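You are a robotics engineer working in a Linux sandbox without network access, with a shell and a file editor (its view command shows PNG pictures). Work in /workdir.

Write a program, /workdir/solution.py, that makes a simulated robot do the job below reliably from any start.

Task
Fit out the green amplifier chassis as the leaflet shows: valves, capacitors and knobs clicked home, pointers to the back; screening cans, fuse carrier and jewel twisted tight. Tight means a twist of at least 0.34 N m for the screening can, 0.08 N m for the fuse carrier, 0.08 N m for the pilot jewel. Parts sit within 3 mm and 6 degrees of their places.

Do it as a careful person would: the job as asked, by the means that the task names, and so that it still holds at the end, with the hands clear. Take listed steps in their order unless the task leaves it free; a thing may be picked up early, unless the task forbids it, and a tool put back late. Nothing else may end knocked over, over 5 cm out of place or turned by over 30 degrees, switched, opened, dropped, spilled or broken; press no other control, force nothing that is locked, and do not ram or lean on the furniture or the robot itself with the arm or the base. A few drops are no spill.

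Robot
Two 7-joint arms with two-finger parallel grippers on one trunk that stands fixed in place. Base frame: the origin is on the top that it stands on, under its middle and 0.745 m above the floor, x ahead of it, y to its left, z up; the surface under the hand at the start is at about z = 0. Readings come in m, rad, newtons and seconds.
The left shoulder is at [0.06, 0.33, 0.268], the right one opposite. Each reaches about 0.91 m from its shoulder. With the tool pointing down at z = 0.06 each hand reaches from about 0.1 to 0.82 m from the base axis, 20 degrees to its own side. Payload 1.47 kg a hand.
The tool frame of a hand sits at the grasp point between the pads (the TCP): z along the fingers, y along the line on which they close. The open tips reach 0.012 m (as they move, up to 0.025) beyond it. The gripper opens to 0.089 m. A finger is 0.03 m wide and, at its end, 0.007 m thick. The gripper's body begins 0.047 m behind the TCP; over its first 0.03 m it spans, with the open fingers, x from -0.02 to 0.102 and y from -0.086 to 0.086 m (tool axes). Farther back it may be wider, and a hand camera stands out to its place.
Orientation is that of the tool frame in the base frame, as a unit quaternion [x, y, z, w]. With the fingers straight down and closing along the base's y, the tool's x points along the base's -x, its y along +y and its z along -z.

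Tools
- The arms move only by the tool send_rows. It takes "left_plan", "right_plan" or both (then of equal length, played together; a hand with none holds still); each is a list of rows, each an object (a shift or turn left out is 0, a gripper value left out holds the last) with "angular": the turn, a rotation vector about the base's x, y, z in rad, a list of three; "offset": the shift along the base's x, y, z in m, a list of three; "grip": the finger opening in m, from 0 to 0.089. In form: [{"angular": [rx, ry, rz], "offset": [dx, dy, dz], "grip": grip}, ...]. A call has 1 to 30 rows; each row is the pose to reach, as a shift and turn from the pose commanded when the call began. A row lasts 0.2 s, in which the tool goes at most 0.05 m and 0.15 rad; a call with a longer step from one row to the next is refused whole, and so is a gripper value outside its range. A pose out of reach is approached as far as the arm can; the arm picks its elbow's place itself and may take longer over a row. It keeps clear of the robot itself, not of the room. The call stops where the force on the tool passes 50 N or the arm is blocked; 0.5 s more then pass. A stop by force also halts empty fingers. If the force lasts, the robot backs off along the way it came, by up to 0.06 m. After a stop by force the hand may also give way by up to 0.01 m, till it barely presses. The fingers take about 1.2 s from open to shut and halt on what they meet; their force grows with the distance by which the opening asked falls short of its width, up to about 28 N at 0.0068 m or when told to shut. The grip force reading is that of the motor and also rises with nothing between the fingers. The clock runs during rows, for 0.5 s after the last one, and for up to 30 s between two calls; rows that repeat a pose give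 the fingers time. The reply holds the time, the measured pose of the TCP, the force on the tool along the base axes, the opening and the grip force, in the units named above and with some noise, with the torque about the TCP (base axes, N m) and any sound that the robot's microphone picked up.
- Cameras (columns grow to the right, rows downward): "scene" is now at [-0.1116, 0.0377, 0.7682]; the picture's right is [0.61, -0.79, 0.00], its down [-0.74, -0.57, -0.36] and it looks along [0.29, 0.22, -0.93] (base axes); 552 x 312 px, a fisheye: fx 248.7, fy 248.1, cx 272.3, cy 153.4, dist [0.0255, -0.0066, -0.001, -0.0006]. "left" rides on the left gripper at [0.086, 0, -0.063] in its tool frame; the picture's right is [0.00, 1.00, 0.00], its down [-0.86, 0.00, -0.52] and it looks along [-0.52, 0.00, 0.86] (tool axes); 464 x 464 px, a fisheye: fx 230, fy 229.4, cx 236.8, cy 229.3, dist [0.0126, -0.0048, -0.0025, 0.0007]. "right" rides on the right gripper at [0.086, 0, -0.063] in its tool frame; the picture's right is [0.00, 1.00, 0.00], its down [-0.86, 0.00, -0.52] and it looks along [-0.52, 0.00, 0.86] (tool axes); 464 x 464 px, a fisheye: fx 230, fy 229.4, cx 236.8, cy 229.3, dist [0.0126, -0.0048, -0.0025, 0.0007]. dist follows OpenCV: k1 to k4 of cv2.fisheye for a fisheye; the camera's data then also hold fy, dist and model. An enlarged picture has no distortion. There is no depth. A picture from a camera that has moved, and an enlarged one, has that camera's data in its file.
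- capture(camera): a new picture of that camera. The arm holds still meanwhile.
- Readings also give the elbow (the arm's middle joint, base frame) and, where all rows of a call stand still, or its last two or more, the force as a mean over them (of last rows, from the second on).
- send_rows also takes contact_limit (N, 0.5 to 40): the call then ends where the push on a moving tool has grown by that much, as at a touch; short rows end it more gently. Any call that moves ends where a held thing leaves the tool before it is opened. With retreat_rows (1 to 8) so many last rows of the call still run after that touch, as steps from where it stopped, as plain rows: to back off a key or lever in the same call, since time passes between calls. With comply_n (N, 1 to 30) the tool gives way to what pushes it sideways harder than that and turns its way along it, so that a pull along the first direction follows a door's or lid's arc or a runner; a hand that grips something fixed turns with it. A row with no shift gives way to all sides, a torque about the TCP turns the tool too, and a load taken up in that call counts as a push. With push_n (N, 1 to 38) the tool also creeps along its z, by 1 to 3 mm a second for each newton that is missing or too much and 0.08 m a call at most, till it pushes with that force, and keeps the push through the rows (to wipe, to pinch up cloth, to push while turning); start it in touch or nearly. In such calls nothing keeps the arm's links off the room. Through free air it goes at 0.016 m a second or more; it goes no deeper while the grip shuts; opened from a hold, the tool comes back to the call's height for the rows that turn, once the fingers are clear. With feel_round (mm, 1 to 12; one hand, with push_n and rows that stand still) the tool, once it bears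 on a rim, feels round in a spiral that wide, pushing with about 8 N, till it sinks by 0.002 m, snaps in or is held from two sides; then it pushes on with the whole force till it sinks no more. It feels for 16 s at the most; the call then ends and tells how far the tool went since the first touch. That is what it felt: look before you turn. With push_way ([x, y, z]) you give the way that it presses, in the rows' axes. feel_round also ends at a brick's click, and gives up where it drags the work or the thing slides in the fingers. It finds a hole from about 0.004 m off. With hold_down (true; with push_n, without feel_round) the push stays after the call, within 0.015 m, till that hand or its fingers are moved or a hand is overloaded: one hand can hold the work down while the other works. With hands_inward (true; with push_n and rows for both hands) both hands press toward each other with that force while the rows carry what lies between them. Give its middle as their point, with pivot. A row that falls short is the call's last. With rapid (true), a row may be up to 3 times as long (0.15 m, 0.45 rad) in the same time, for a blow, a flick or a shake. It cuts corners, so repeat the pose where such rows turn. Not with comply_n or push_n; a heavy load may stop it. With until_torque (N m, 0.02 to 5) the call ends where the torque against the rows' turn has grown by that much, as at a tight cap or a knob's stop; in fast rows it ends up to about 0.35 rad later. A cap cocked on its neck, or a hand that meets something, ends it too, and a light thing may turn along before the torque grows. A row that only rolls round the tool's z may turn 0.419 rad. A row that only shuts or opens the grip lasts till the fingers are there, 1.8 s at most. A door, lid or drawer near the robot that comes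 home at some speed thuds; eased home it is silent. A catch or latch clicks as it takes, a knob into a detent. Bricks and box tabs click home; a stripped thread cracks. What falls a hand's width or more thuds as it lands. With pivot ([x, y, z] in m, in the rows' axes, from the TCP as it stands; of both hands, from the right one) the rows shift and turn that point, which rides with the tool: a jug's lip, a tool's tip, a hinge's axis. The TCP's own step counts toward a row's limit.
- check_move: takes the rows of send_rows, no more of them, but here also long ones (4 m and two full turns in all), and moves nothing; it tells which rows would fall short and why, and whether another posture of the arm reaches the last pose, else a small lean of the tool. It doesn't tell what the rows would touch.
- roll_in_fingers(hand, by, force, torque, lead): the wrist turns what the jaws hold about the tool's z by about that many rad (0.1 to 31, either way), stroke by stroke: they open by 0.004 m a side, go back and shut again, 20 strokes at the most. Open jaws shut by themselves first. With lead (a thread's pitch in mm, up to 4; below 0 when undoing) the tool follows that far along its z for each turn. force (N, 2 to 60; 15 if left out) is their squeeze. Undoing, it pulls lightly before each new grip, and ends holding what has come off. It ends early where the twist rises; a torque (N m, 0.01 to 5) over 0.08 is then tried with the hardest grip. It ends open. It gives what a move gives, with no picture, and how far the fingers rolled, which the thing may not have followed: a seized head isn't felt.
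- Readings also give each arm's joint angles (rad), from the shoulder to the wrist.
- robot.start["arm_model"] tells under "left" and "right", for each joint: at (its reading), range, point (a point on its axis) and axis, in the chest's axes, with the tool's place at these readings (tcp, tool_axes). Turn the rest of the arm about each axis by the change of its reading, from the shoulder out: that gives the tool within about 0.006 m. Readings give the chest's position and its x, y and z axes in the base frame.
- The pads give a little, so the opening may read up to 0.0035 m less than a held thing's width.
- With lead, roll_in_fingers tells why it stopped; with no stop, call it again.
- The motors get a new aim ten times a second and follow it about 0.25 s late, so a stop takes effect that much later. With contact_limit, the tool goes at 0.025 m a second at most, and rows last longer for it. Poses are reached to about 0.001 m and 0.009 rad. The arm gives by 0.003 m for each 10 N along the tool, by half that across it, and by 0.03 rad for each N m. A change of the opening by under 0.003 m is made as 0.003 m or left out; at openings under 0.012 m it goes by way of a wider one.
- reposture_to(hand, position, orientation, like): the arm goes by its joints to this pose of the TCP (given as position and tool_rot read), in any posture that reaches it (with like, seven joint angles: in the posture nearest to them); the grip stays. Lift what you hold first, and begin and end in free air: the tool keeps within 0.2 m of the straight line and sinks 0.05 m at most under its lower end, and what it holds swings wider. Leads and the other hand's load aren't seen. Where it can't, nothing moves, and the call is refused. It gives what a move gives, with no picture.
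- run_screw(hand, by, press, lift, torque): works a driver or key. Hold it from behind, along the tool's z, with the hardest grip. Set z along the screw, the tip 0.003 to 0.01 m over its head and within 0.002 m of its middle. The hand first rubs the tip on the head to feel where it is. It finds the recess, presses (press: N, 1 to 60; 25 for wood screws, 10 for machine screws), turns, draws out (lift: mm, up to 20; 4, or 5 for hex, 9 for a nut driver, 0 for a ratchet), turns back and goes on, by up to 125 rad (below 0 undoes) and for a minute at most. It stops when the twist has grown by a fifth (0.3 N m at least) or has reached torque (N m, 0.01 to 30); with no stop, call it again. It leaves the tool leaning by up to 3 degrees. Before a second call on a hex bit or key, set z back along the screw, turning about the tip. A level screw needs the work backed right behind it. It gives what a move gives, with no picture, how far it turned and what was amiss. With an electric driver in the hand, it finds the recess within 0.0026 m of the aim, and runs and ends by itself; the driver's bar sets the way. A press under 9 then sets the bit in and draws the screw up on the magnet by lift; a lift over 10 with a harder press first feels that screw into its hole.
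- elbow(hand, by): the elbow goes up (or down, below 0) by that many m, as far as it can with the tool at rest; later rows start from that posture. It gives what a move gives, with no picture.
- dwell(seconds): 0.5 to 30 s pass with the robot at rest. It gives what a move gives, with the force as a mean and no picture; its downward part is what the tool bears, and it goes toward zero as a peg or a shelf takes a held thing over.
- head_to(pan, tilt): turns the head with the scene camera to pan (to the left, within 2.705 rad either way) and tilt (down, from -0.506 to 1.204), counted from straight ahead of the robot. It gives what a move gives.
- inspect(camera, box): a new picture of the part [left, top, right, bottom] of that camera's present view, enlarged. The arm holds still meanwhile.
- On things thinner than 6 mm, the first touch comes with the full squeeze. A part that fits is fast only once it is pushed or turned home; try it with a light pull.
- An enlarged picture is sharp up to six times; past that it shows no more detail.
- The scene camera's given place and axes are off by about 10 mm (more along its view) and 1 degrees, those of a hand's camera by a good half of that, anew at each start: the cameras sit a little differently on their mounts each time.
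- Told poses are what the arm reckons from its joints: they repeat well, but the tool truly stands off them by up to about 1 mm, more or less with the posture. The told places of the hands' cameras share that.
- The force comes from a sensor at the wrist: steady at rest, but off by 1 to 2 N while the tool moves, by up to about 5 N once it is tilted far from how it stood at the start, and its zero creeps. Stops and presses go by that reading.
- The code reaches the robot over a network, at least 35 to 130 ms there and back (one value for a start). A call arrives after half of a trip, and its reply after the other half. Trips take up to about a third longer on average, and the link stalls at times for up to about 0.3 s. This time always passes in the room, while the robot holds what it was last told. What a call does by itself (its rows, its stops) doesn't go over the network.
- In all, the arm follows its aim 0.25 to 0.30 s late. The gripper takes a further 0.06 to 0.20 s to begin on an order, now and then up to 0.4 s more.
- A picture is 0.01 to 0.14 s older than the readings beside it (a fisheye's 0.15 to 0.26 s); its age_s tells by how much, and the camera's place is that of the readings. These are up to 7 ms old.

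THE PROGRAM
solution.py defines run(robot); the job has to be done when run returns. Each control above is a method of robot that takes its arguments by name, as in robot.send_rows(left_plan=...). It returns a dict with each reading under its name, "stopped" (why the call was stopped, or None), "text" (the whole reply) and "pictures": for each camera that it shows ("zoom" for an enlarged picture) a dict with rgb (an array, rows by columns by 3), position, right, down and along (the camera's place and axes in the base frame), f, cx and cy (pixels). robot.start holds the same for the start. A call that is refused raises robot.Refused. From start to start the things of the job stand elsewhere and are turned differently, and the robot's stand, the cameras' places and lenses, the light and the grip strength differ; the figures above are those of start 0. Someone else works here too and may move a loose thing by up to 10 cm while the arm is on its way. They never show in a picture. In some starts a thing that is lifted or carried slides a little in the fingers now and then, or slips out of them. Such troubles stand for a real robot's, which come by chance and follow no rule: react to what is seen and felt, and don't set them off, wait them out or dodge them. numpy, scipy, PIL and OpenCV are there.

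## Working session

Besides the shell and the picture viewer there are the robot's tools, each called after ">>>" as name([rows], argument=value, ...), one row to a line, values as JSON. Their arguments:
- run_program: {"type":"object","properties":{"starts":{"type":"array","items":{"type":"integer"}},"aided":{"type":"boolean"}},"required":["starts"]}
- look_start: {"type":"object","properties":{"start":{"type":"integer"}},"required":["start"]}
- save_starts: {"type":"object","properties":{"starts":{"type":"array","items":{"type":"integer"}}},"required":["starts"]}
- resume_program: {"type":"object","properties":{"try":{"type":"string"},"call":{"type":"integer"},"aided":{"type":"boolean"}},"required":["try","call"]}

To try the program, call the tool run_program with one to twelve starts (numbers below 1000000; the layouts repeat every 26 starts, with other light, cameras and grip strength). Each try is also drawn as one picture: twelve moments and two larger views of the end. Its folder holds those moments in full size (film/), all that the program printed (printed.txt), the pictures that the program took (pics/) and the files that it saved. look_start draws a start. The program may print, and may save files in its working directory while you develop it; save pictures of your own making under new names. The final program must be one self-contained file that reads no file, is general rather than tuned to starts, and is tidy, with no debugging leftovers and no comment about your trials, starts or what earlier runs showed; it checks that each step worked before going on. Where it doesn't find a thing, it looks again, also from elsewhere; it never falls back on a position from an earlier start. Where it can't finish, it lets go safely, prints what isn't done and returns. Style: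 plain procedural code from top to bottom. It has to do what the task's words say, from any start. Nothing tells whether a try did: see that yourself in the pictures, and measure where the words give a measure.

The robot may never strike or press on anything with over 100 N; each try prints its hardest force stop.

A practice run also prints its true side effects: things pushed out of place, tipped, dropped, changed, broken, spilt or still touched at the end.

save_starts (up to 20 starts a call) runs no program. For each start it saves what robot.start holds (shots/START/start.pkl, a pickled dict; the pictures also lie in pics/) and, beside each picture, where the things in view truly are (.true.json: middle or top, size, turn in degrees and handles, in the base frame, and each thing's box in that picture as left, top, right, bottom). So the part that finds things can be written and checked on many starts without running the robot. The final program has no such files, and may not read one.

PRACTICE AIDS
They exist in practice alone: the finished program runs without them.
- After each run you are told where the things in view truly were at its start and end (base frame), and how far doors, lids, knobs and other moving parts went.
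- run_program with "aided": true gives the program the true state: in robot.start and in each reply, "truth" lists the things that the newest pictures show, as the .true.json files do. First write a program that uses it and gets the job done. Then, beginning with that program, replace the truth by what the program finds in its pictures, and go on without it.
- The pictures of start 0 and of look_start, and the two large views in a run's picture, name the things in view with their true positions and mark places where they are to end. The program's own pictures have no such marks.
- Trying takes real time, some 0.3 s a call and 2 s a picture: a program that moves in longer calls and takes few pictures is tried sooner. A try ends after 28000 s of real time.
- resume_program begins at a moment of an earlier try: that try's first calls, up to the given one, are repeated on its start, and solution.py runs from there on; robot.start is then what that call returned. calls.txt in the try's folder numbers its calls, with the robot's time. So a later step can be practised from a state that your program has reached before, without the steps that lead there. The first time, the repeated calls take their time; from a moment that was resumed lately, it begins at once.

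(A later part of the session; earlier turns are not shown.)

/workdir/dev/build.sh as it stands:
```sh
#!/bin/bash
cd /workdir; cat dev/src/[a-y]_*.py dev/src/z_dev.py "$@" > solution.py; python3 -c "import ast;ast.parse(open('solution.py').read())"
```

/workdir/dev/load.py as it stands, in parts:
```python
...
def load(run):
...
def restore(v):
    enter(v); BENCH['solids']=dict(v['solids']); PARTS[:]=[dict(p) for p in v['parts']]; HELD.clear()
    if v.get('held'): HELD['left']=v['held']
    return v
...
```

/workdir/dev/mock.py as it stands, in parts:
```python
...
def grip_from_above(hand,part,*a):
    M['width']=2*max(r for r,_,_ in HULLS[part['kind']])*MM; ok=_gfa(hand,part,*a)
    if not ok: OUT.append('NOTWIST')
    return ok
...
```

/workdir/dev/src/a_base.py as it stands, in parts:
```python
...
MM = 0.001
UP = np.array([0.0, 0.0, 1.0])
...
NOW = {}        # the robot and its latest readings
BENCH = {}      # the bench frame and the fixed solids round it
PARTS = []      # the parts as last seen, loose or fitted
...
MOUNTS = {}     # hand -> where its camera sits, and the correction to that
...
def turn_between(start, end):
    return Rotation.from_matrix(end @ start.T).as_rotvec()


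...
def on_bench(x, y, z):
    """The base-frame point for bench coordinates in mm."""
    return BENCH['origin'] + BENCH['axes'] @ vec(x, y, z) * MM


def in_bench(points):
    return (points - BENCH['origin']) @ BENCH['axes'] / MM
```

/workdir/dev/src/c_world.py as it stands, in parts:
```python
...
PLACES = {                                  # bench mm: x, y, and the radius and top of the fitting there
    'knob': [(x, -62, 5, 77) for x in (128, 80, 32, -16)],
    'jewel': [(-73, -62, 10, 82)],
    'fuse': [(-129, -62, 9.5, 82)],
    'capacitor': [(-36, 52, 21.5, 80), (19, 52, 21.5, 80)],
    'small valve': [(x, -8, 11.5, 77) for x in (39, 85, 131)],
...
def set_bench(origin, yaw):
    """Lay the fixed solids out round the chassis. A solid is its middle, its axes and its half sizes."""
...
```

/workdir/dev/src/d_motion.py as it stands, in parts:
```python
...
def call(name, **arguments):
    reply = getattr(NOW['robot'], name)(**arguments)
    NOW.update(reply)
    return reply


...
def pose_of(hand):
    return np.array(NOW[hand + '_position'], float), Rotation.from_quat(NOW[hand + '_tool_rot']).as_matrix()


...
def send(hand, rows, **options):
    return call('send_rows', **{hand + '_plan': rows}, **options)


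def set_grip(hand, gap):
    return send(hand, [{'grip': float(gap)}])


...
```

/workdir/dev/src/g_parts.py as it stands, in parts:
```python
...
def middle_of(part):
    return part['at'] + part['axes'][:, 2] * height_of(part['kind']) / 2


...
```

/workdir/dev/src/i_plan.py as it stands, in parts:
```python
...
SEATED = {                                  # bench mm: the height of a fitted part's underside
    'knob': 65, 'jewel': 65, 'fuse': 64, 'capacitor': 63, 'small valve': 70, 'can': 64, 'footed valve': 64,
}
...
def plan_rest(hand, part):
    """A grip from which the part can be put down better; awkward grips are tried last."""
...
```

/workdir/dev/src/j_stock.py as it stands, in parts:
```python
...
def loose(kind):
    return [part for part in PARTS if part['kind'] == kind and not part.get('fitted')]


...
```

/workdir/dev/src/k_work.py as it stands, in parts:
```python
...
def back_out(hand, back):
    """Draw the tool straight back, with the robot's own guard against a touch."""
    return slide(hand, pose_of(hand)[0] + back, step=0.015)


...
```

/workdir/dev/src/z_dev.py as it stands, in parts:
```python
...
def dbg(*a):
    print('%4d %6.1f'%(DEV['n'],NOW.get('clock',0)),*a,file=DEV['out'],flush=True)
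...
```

```bash
cd /workdir; export OMP_NUM_THREADS=1; sed -n 40,80p dev/load.py; cat dev/lay.py | head -30
```

```text
    return v['axes']@unit(vec(x,y,1))
def tri(*obs):
    M=np.zeros((3,3)); b=np.zeros(3)
    for v,uv in obs: d=ray(v,uv); Q=np.eye(3)-np.outer(d,d); M+=Q; b+=Q@v['eye']
    P=np.linalg.solve(M,b); return in_bench(P).round(1),round(1000*max(np.linalg.norm(np.cross(P-v['eye'],ray(v,uv))) for v,uv in obs),1)
def onz(v,uv,z):
    d=ray(v,uv); return in_bench(v['eye']+d*(z*MM+BENCH['origin'][2]-v['eye'][2])/d[2]).round(1)
def plane(v,P0,ex,ey,xr,yr,res,tick=20):
    xs=np.arange(xr[0],xr[1],res); ys=np.arange(yr[1],yr[0],-res); X,Y=np.meshgrid(xs,ys)
    P=BENCH['origin']+((vec(*P0)+X[...,None]*vec(*ex)+Y[...,None]*vec(*ey))*MM)@BENCH['axes'].T
    im=sample(v['rgb'],project(v,P)).copy()
    for x in np.arange(np.ceil(xr[0]/tick)*tick,xr[1],tick):
        c=int((x-xr[0])/res); cv2.putText(im,'%d'%x,(c+2,12),0,0.36,(255,255,0))
        for y in np.arange(np.ceil(yr[0]/tick)*tick,yr[1],tick):
            r=int((yr[1]-y)/res); cv2.circle(im,(c,r),1,(255,255,0),-1)
            if x<xr[0]+tick: cv2.putText(im,'%d'%y,(2,r-2),0,0.36,(255,255,0))
    return im
KIND={'pointer knob':'knob','pilot jewel':'jewel','fuse carrier':'fuse','tall can capacitor':'capacitor','small glass valve':'small valve','screening can':'can','black-footed valve':'footed valve','brown-footed valve':'footed valve'}
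def enter(v):
    """restore NOW and BENCH for a logged picture"""
    set_bench(*v['bench'])
    for h in HANDS:
        (p,R),q,g=v[h]; NOW[h+'_position']=p; NOW[h+'_tool_rot']=Rotation.from_matrix(R).as_quat(); NOW[h+'_joint angles']=q; NOW[h+'_finger_gap']=g
        if 'mounts' in v: MOUNTS[h]=dict(v['mounts'][h],rgb=np.zeros((464,464,3),np.uint8))
    if 'gripper' not in v: v['gripper']=gripper_solids(v.get('hand','left'))
    return v
def overlay(view,parts,cols=((255,255,0),(0,255,255),(255,0,255)),txt=None):
    im=view['rgb'].copy()
    for p,c in zip(parts,list(cols)+[(255,255,0)]*30):
        o=outline(view,p)
        if o is None: continue
        for u in project(view,o[0]): cv2.circle(im,tuple(np.int32(u*16).tolist()),10,c,-1,cv2.LINE_AA,4)
    if txt:
        for k,t in enumerate(txt.split('\n')): cv2.putText(im,t,(3,16+17*k),0,0.55,(255,255,255),1,cv2.LINE_AA)
    return im
def dbg(*a,**k): pass
dbg_yaw=dbg_keep=dbg_fit=dbg_pictures=dbg_stock=dbg_step=dbg
def restore(v):
    enter(v); BENCH['solids']=dict(v['solids']); PARTS[:]=[dict(p) for p in v['parts']]; HELD.clear()
    if v.get('held'): HELD['left']=v['held']
    return v
def layout(s,flip=0):
    """true parts of a layout; heading of leaning ones guessed; flip: reverse polarity"""
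    al={}
    for c in ['scene','right','left']:
        for t in json.load(open(f'/workdir/shots/{s}/pics/000_{c}.true.json'))['things']: al[(t['name'],tuple(t['centre']))]=t
    std_bench(s); out=[]
    LF={0:(-2,0,0),4:(15,11,0),6:(-6,12,0),14:(-45,-11,0),21:(22,4,0),24:(-78,-6,0),11:(-24,3,-.024),2:(-13,-11,0),1:(-85,-8,.05),13:(75,5,0),17:(-55,-10,.06),19:(-70,0,.06),20:(55,0,.04),7:(15,5,0),8:(25,5,0),9:(10,8,0),10:(10,5,0),12:(20,0,0),25:(20,8,0)}
    BENCH['solids']['leaflet']=leaflet(*LF.get(s,(0,5,0)),3)
    for t in al.values():
        kind=KIND.get(t['name'])
        if kind in (None,'small valve'): continue
        c=vec(*t['centre']); tilt=np.radians(t['tilt']); yaw=np.radians(t['yaw'])
        if t['tilt']<25 or t['tilt']>170: axes=about_z(yaw+np.pi/2)@about_y(tilt)
        elif kind=='knob': axes=about_z(yaw+np.pi*flip)@(turn([1.75,0,0])@about_z(-0.37) if t['tilt']<104 else turn([1.87,0,0]))
        else:
            h=yaw+np.pi/2
            if abs(t['tilt']-90)>3:
                x,y,_=in_bench(c); d=vec(np.sign(x),0,0) if abs(abs(x)-400)<abs(abs(y+20)-140) else vec(0,np.sign(y+20),0)
                d=BENCH['axes']@d; hs=yaw+np.arange(4)*np.pi/2; h=hs[np.argmin([np.cos(a)*d[0]+np.sin(a)*d[1] for a in hs])]+(np.pi if t['tilt']>90 else 0)
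            axes=about_z(h)@about_y(tilt)
            if flip: axes=axes@about_y(np.pi)
        p=placed(kind,c-(axes[:,0]*0.0023 if kind=='knob' else 0),axes)
        if abs(t['tilt']-90)<3 and kind!='knob': p['at']=p['at']+UP*(floor_under(c)-corners_of(p)[:,2].min()) if abs(floor_under(c)-corners_of(p)[:,2].min())<0.003 else p['at']
        out.append(dict(p,brown='brown' in t['name']))
    out+=[dict(kind='small valve',at=on_bench(*h),axes=np.eye(3)) for h in RACK_HOLES['small valve']]
    return out
```

```bash
cd /workdir; export OMP_NUM_THREADS=1; cat > dev/t33.py <<'E'
exec(open('/workdir/dev/load.py').read())
_rests=rests
def only_stand(hand,held,width,spots): return [g for g in _rests(hand,held,width,spots) if g['axes'][2,2]>0.5]
for run,ns in (('024_start13',(272,291,311,346,369,409)),('024_start1',(336,344,366,379,400))):
    L=load(run)
    for n in ns:
        v=restore(min([v for v in L if v['tag']=='close'],key=lambda v:abs(v['n']-n)))
        p=loose('knob')[0]; A=BENCH['axes'].T@p['axes']
        print(run,v['n'],in_bench(middle_of(p)).round(),'x',A[:,0].round(2),'z',A[:,2].round(2))
        for name,r in (('any',_rests),('stand',only_stand)):
            rests=r; t=time.time(); f=plan_rest('left',p)
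            if f: print('   ',name,'cost %.1f'%f['cost'],'w %.1f'%(f['width']/MM),'tool z',(f['axes'][:,2]@BENCH['axes']).round(2),'y',(f['axes'][:,1]@BENCH['axes']).round(2),'put %.1f'%f['put']['cost'],'goal %.1f'%f['put']['goal']['cost'],in_bench(middle_of(f['put']['goal'])).round(),'%.2f'%f['put']['goal']['axes'][2,2],'%.0fs'%(time.time()-t))
            else: print('   ',name,None)
E
python3 dev/t33.py | cut -c1-200
```

```text
024_start13 273 [265. 153.   8.] x [0.99 0.15 0.01] z [-0.14  0.96 -0.23]
    any cost 2.4 w 28.8 tool z [-0.02  0.15 -0.99] y [-0.99 -0.15 -0.  ] put 1.8 goal 2.0 [460.  10.  11.] 0.00 0s
    stand cost 5.8 w 29.5 tool z [-0.21 -0.45 -0.87] y [ 0.97 -0.18 -0.15] put 1.7 goal 1.6 [460.  10.  21.] 0.90 2s
024_start13 292 [436.  30.   9.] x [-0.88  0.36 -0.31] z [-0.33 -0.93 -0.15]
    any cost 2.5 w 29.5 tool z [-0.12 -0.34 -0.93] y [-0.94  0.33  0.  ] put 1.8 goal 2.1 [440.  30.  11.] 0.00 0s
    stand cost 3.7 w 29.5 tool z [ 0.23  0.21 -0.95] y [-0.93  0.35 -0.15] put 1.7 goal 1.3 [460.  10.  17.] 0.90 3s
024_start13 311 [459.   8.  10.] x [-0.93  0.08 -0.37] z [-0.02 -0.99 -0.16]
    any cost 2.4 w 29.3 tool z [-0.01 -0.36 -0.93] y [ 1.   -0.02 -0.  ] put 1.8 goal 2.0 [440.  30.  11.] 0.00 0s
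    stand None
024_start13 345 [461.  27.  10.] x [-0.87  0.5   0.01] z [-0.48 -0.83 -0.29]
    any cost 2.1 w 28.8 tool z [ 0.02  0.03 -1.  ] y [-0.87  0.5   0.  ] put 1.7 goal 2.0 [440.  30.  11.] 0.00 0s
    stand cost 3.8 w 29.5 tool z [ 0.33  0.28 -0.9 ] y [-0.83  0.53 -0.14] put 1.7 goal 1.3 [440.  30.  17.] 0.90 2s
024_start13 368 [456.   8.   9.] x [-0.71  0.7   0.02] z [-0.68 -0.68 -0.29]
    any cost 2.2 w 28.9 tool z [ 0.02  0.02 -1.  ] y [ 0.71 -0.71 -0.  ] put 1.6 goal 2.0 [460.  10.  11.] 0.00 0s
    stand cost 2.9 w 28.9 tool z [ 0.71  0.17 -0.68] y [ 0.23 -0.97 -0.  ] put 0.5 goal 0.5 [460.  10.  14.] 0.90 3s
024_start13 410 [457.   8.   9.] x [-0.7   0.71  0.03] z [-0.68 -0.67 -0.3 ]
    any cost 2.2 w 28.9 tool z [ 0.03  0.03 -1.  ] y [ 0.7  -0.71 -0.  ] put 1.6 goal 2.0 [460.  10.  11.] 0.00 0s
    stand cost 2.9 w 28.9 tool z [ 0.71  0.16 -0.68] y [ 0.22 -0.97 -0.  ] put 0.5 goal 0.5 [440.  30.  14.] 0.90 3s
024_start1 344 [433.  15.   8.] x [0.12 0.99 0.04] z [ 0.97 -0.1  -0.24]
    any cost 2.1 w 29.0 tool z [-0.48  0.05 -0.88] y [-0.11 -0.99  0.  ] put 1.0 goal 0.9 [440.  30.  16.] 0.90 0s
    stand cost 2.1 w 29.0 tool z [-0.48  0.05 -0.88] y [-0.11 -0.99  0.  ] put 1.0 goal 0.9 [460.  10.  16.] 0.90 1s
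024_start1 344 [433.  15.   8.] x [0.12 0.99 0.04] z [ 0.97 -0.1  -0.24]
    any cost 2.1 w 29.0 tool z [-0.48  0.05 -0.88] y [-0.11 -0.99  0.  ] put 1.0 goal 0.9 [440.  30.  16.] 0.90 0s
    stand cost 2.1 w 29.0 tool z [-0.48  0.05 -0.88] y [-0.11 -0.99  0.  ] put 1.0 goal 0.9 [460.  10.  16.] 0.90 1s
024_start1 365 [443.  29.   9.] x [ 0.86 -0.38 -0.32] z [-0.45 -0.88 -0.16]
    any cost 1.9 w 29.5 tool z [ 0.02  0.03 -1.  ] y [-0.89  0.46  0.  ] put 1.5 goal 2.0 [440.  30.  11.] 0.00 0s
    stand cost 3.0 w 28.8 tool z [ 0.4   0.5  -0.76] y [ 0.87 -0.47  0.15] put 1.0 goal 0.9 [440.  30.  17.] 0.90 3s
024_start1 378 [440.  29.  10.] x [ 0.93 -0.36  0.03] z [-0.33 -0.9  -0.29]
    any cost 2.2 w 28.9 tool z [ 0.01  0.03 -1.  ] y [ 0.94 -0.35 -0.  ] put 1.5 goal 2.0 [440.  30.  11.] 0.00 0s
    stand cost 3.9 w 29.3 tool z [ 0.28  0.33 -0.9 ] y [-0.91  0.38 -0.14] put 1.8 goal 1.3 [460.  30.  17.] 0.90 2s
024_start1 397 [458.   5.   9.] x [ 0.92 -0.39  0.03] z [-0.36 -0.89 -0.29]
    any cost 2.7 w 28.9 tool z [-0.13 -0.33 -0.94] y [ 0.93 -0.38  0.  ] put 1.9 goal 2.1 [460.  30.  11.] 0.00 0s
    stand None
```

```bash
cd /workdir; export OMP_NUM_THREADS=1; cat > dev/t34.py <<'E'
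exec(open('/workdir/dev/load.py').read())
import re
for f in sorted(glob.glob('/workdir/runs/%s*/'%sys.argv[1])):
    L=pickle.load(open(f+'log.pkl','rb')); set_bench(*L[-1]['bench']); s=''
    for l in open(f+'dbg.txt'):
        m=re.match(r' *(\d+) +\S+ +twist (\d) load (\S+) turned (\S+) tq (\S+) \[ *(\S+).*\] (TIGHT)? *(\S+)$',l.strip('\n'))
        if not m: continue
        n=int(m[1])
        if m[2]=='0':
            v=[v for v in L if v['n']<n and v.get('held')][-1]
            t=min([t for t in v['truth'] if t['name']=='screening can'],key=lambda t:np.linalg.norm(np.array(t['centre'])-v['left'][0][0])); y0=t['yaw']; s+=' |'
        s+=' %s/%s:%d'%(m[4],m[5],(y0-float(m[8]))%360)
    print(f.split('/')[-2][4:],s)
E
python3 dev/t34.py 024; sed -E 's/ +/ /g' runs/023_start0/dbg.txt | tail -22 | cut -c1-200
```

```text
start1  | -1.74/0.25:90 -0.29/-0.08:90 | -1.74/0.31:86 -0.77/-0.07:90 | -1.75/0.19:89 -0.13/-0.13:90
start11  | -1.74/0.27:90 -0.03/-0.05:90 | -1.74/0.26:90 -0.52/-0.06:89 | -1.74/0.19:90 -0.08/-0.07:90
start13  | -1.73/0.37:89 -0.06/-0.07:90 | -1.74/0.18:90 -0.41/-0.08:90 | -1.74/0.28:91 -0.05/-0.08:91
start2  | -1.74/0.29:90 -0.59/-0.05:90 | -1.75/0.17:90 -0.46/-0.10:90 | -1.63/-0.17:90 -0.09/-0.07:90
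start3  | -1.75/0.21:87 -0.09/-0.04:90 | -1.62/-0.07:90 -0.07/-0.14:85 | -1.74/0.31:82 -0.19/-0.05:90
start5  | -1.74/0.27:90 -0.51/-0.07:90 | -1.74/0.19:91 -0.91/-0.04:91 | -1.74/0.27:90 -0.48/-0.08:90
start7  | -1.73/0.25:90 -0.88/-0.07:90 | -1.75/0.16:91 -0.25/-0.08:91 | -1.75/0.23:86 -0.33/-0.19:91
start9  | -1.66/-0.07:90 -0.45/-0.05:90 | -1.74/0.38:88 -0.24/-0.11:90 | -1.74/0.16:90 -0.26/-0.09:90
 142 332.0 SWING left dq 0.95 err 2.95 [-0.5 -0.2 -0.1] 
 177 432.4 SWING left dq 0.85 err 0.55 [ 0.1 -0.1 0.7] 
 214 532.1 REFUSED reposture_to it found no way there; nothing moved
 216 533.6 REFUSED reposture_to it found no way there; nothing moved
 218 534.9 REFUSED reposture_to it found no way there; nothing moved
 220 535.9 REFUSED reposture_to it found no way there; nothing moved
 221 535.9 REFUSED reposture_to it found no way there; nothing moved
 241 582.0 REFUSED reposture_to it found no way there; nothing moved
 243 583.2 REFUSED reposture_to it found no way there; nothing moved
 244 583.2 REFUSED reposture_to it found no way there; nothing moved
 246 584.2 REFUSED reposture_to it found no way there; nothing moved
 247 584.2 REFUSED reposture_to it found no way there; nothing moved
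 260 612.0 SWING left dq 0.74 err 1.13 [ 0.1 -0. 0.1] 
 262 615.2 REFUSED reposture_to it found no way there; nothing moved
 264 617.0 REFUSED reposture_to it found no way there; nothing moved
 266 618.3 REFUSED reposture_to it found no way there; nothing moved
 267 618.3 REFUSED reposture_to it found no way there; nothing moved
 269 619.5 REFUSED reposture_to it found no way there; nothing moved
```

```bash
cd /workdir; grep STEP runs/024_start5/dbg.txt | cut -c1-50 | sed -n 5,16p; cat > dev/x40.py <<'E'


def _run(robot):
    NOW.update(robot.start, robot=robot); hand='left'
    S=pickle.load(open('/workdir/runs/024_start5/states.pkl','rb'))
    b,p,m,kind,place=pickle.loads(S[min(n for n in S if pickle.loads(S[n])[3]=='capacitor')]); BENCH.update(b); PARTS[:]=p; MOUNTS.update(m)
    for kind,name in (('fuse','fuse carrier'),('jewel','pilot jewel')):
        part=[p for p in PARTS if p['kind']==kind][0]
        part['at']=on_bench(*PLACES[kind][0][:2],SEATED[kind]+2)
        def yaw():
            call('capture',camera=hand); T=[t for t in NOW['truth'] if t['name']==name]
            return (T[0]['yaw'],T[0]['centre'][2]) if T else None
        if not grip_from_above(hand,part,np.arange(12)*np.pi/6,1.0): dbg('no grip'); continue
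        R0=pose_of(hand)[1]; s=''
        dbg(kind,yaw())
        for k in range(14):
            send(hand,[{'angular':[0,0,-0.015]}]*3)
            tq=NOW[hand+'_torque'][2]-NOW['idle torque']
            dbg('  %.1f deg tq %.3f'%(np.degrees(turn_between(R0,pose_of(hand)[1])[2]),tq),yaw())
            if tq>0.17: break
        set_grip(hand,0.032); dbg('open',yaw()); back_out(hand,0.05*UP)
E
bash dev/build.sh dev/x40.py
```

```text
 374  522.6 STEP jewel (-73, -62) ref 3 cpu 138
 400  649.1 STEP fuse (-129, -62) ref 3 cpu 139
 427  743.1 STEP capacitor (-36, 52) ref 4 cpu 140
 446  773.0 STEP capacitor (19, 52) ref 4 cpu 141
 468  808.6 STEP small valve (39, -8) ref 4 cpu 14
 489  840.3 STEP small valve (85, -8) ref 4 cpu 14
 510  872.5 STEP small valve (131, -8) ref 4 cpu 1
 531  907.4 STEP can (39, -8) ref 4 cpu 146
 570  971.6 STEP can (85, -8) ref 6 cpu 147
 606 1037.7 STEP can (131, -8) ref 6 cpu 149
 646 1103.4 STEP footed valve (-16, -8) ref 7 cpu 
 676 1155.1 STEP footed valve (-71, -8) ref 9 cpu 
```

>>> resume_program(try="024_start5", call=427, aided=true)

```text
start 5: the program ran to its end; ended at 783 s after 51 calls; force stops 0; side effects: none; picture: runs/025_start5/film.png
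truly, at the start (base frame, m): brown-footed valve middle [0.739, 0.463, 0.028], turned 44.0 degrees; black-footed valve middle [0.393, 0.393, 0.028], turned 14.0 degrees; black-footed valve middle [0.442, 0.453, 0.027], turned 107.0 degrees; small glass valve middle [0.66, 0.361, 0.049], turned -135.0 degrees; screening can middle [0.545, 0.117, 0.014], turned 87.0 degrees; small glass valve middle [0.61, 0.411, 0.049], turned -135.0 degrees; screening can middle [0.339, 0.082, 0.027], turned -16.0 degrees; small glass valve middle [0.561, 0.46, 0.049], turned -135.0 degrees; screening can middle [0.256, 0.212, 0.027], turned -68.0 degrees; tall can capacitor middle [0.84, 0.456, 0.018], turned -71.0 degrees; tall can capacitor middle [0.719, 0.542, 0.029], turned 69.0 degrees; pointer knob middle [0.236, 0.045, 0.023], turned -143.0 degrees; pointer knob middle [0.196, -0.043, 0.023], turned -81.0 degrees; pointer knob middle [0.142, -0.019, 0.011], turned -130.0 degrees; pointer knob middle [0.066, 0.116, 0.009], turned 100.0 degrees; fuse carrier middle [0.242, 0.311, 0.012], turned -134.0 degrees
truly, at the end (base frame, m): black-footed valve middle [0.393, 0.393, 0.028], turned 14.0 degrees; black-footed valve middle [0.442, 0.453, 0.027], turned 107.0 degrees; screening can middle [0.407, 0.582, 0.015], turned 136.0 degrees; small glass valve middle [0.61, 0.411, 0.049], turned -135.0 degrees; screening can middle [0.339, 0.082, 0.027], turned -16.0 degrees; small glass valve middle [0.561, 0.46, 0.049], turned -135.0 degrees; screening can middle [0.256, 0.212, 0.027], turned -68.0 degrees; tall can capacitor middle [0.84, 0.456, 0.018], turned -71.0 degrees; pointer knob middle [0.323, 0.201, 0.076], turned -135.0 degrees; pointer knob middle [0.357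, 0.235, 0.076], turned -135.0 degrees; pointer knob middle [0.391, 0.269, 0.076], turned -135.0 degrees; pointer knob middle [0.425, 0.303, 0.076], turned -135.0 degrees; fuse carrier middle [0.503, 0.385, 0.081], turned 165.0 degrees; pilot jewel middle [0.463, 0.345, 0.078], turned -55.0 degrees; green amplifier chassis middle [0.457, 0.25, 0.067], turned -135.0 degrees; chassis board middle [0.443, 0.264, 0.016], turned -135.0 degrees
```

```bash
cd /workdir; sed -E 's/ +/ /g' runs/025_start5/dbg.txt | cut -c1-120; grep -A1 'STEP jewel' -A12 runs/024_start5/dbg.txt | grep roll | cut -c1-330
```

```text
 4 747.6 gripped for the twist 22.8 of 23.4 [-1.5, -0.2, 0.4] [-0.23 0.1 0.11 2.29 -0.02 0.76 -1.42]
 5 747.6 fuse (173.0, 0.081)
 7 748.9 -0.4 deg tq 0.080 (173.0, 0.081)
 9 750.2 -1.1 deg tq 0.150 (172.0, 0.081)
 11 751.5 -1.9 deg tq 0.140 (171.0, 0.081)
 13 752.8 -2.9 deg tq 0.100 (171.0, 0.081)
 15 754.1 -3.8 deg tq 0.060 (170.0, 0.081)
 17 755.4 -5.0 deg tq 0.100 (169.0, 0.081)
 19 756.7 -5.6 deg tq 0.150 (169.0, 0.081)
 21 758.0 -6.4 deg tq 0.150 (168.0, 0.081)
 23 759.2 -7.3 deg tq 0.080 (167.0, 0.081)
 25 760.5 -8.1 deg tq 0.140 (167.0, 0.081)
 27 761.8 -8.8 deg tq 0.140 (166.0, 0.081)
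 29 763.1 -9.9 deg tq 0.160 (165.0, 0.081)
 31 764.4 -10.5 deg tq 0.260 (165.0, 0.081)
 33 765.7 open (165.0, 0.081)
 37 774.0 gripped for the twist 21.2 of 22.8 [-0.2, 0.4, 0.1] [-0.22 0. 0.18 2.46 0.01 0.68 0.21]
 38 774.0 jewel None
 40 775.2 -0.6 deg tq 0.150 None
 42 776.5 -1.5 deg tq 0.140 None
 44 777.8 -2.3 deg tq 0.140 None
 46 779.1 -3.0 deg tq 0.140 None
 48 780.4 -3.6 deg tq 0.290 None
 50 781.7 open None
 397  585.0   roll [-72.9 -61.8  98.4] an, tilt: [0.499, 0.998] | fingers rolled: 7.994 | strokes: 4
 398  623.2   roll [-73.  -62.   96.7] an, tilt: [0.499, 0.998] | fingers rolled: 7.994 | strokes: 4
 399  647.7   STOP roll_in_fingers the twist at the wrist rose to the torque asked for
 399  647.7   roll [-73.7 -62.   95.8] an, tilt: [0.499, 0.998] | fingers rolled: 2.653 | strokes: 4 | stopped: the twist at the wrist rose to the torque asked for
```

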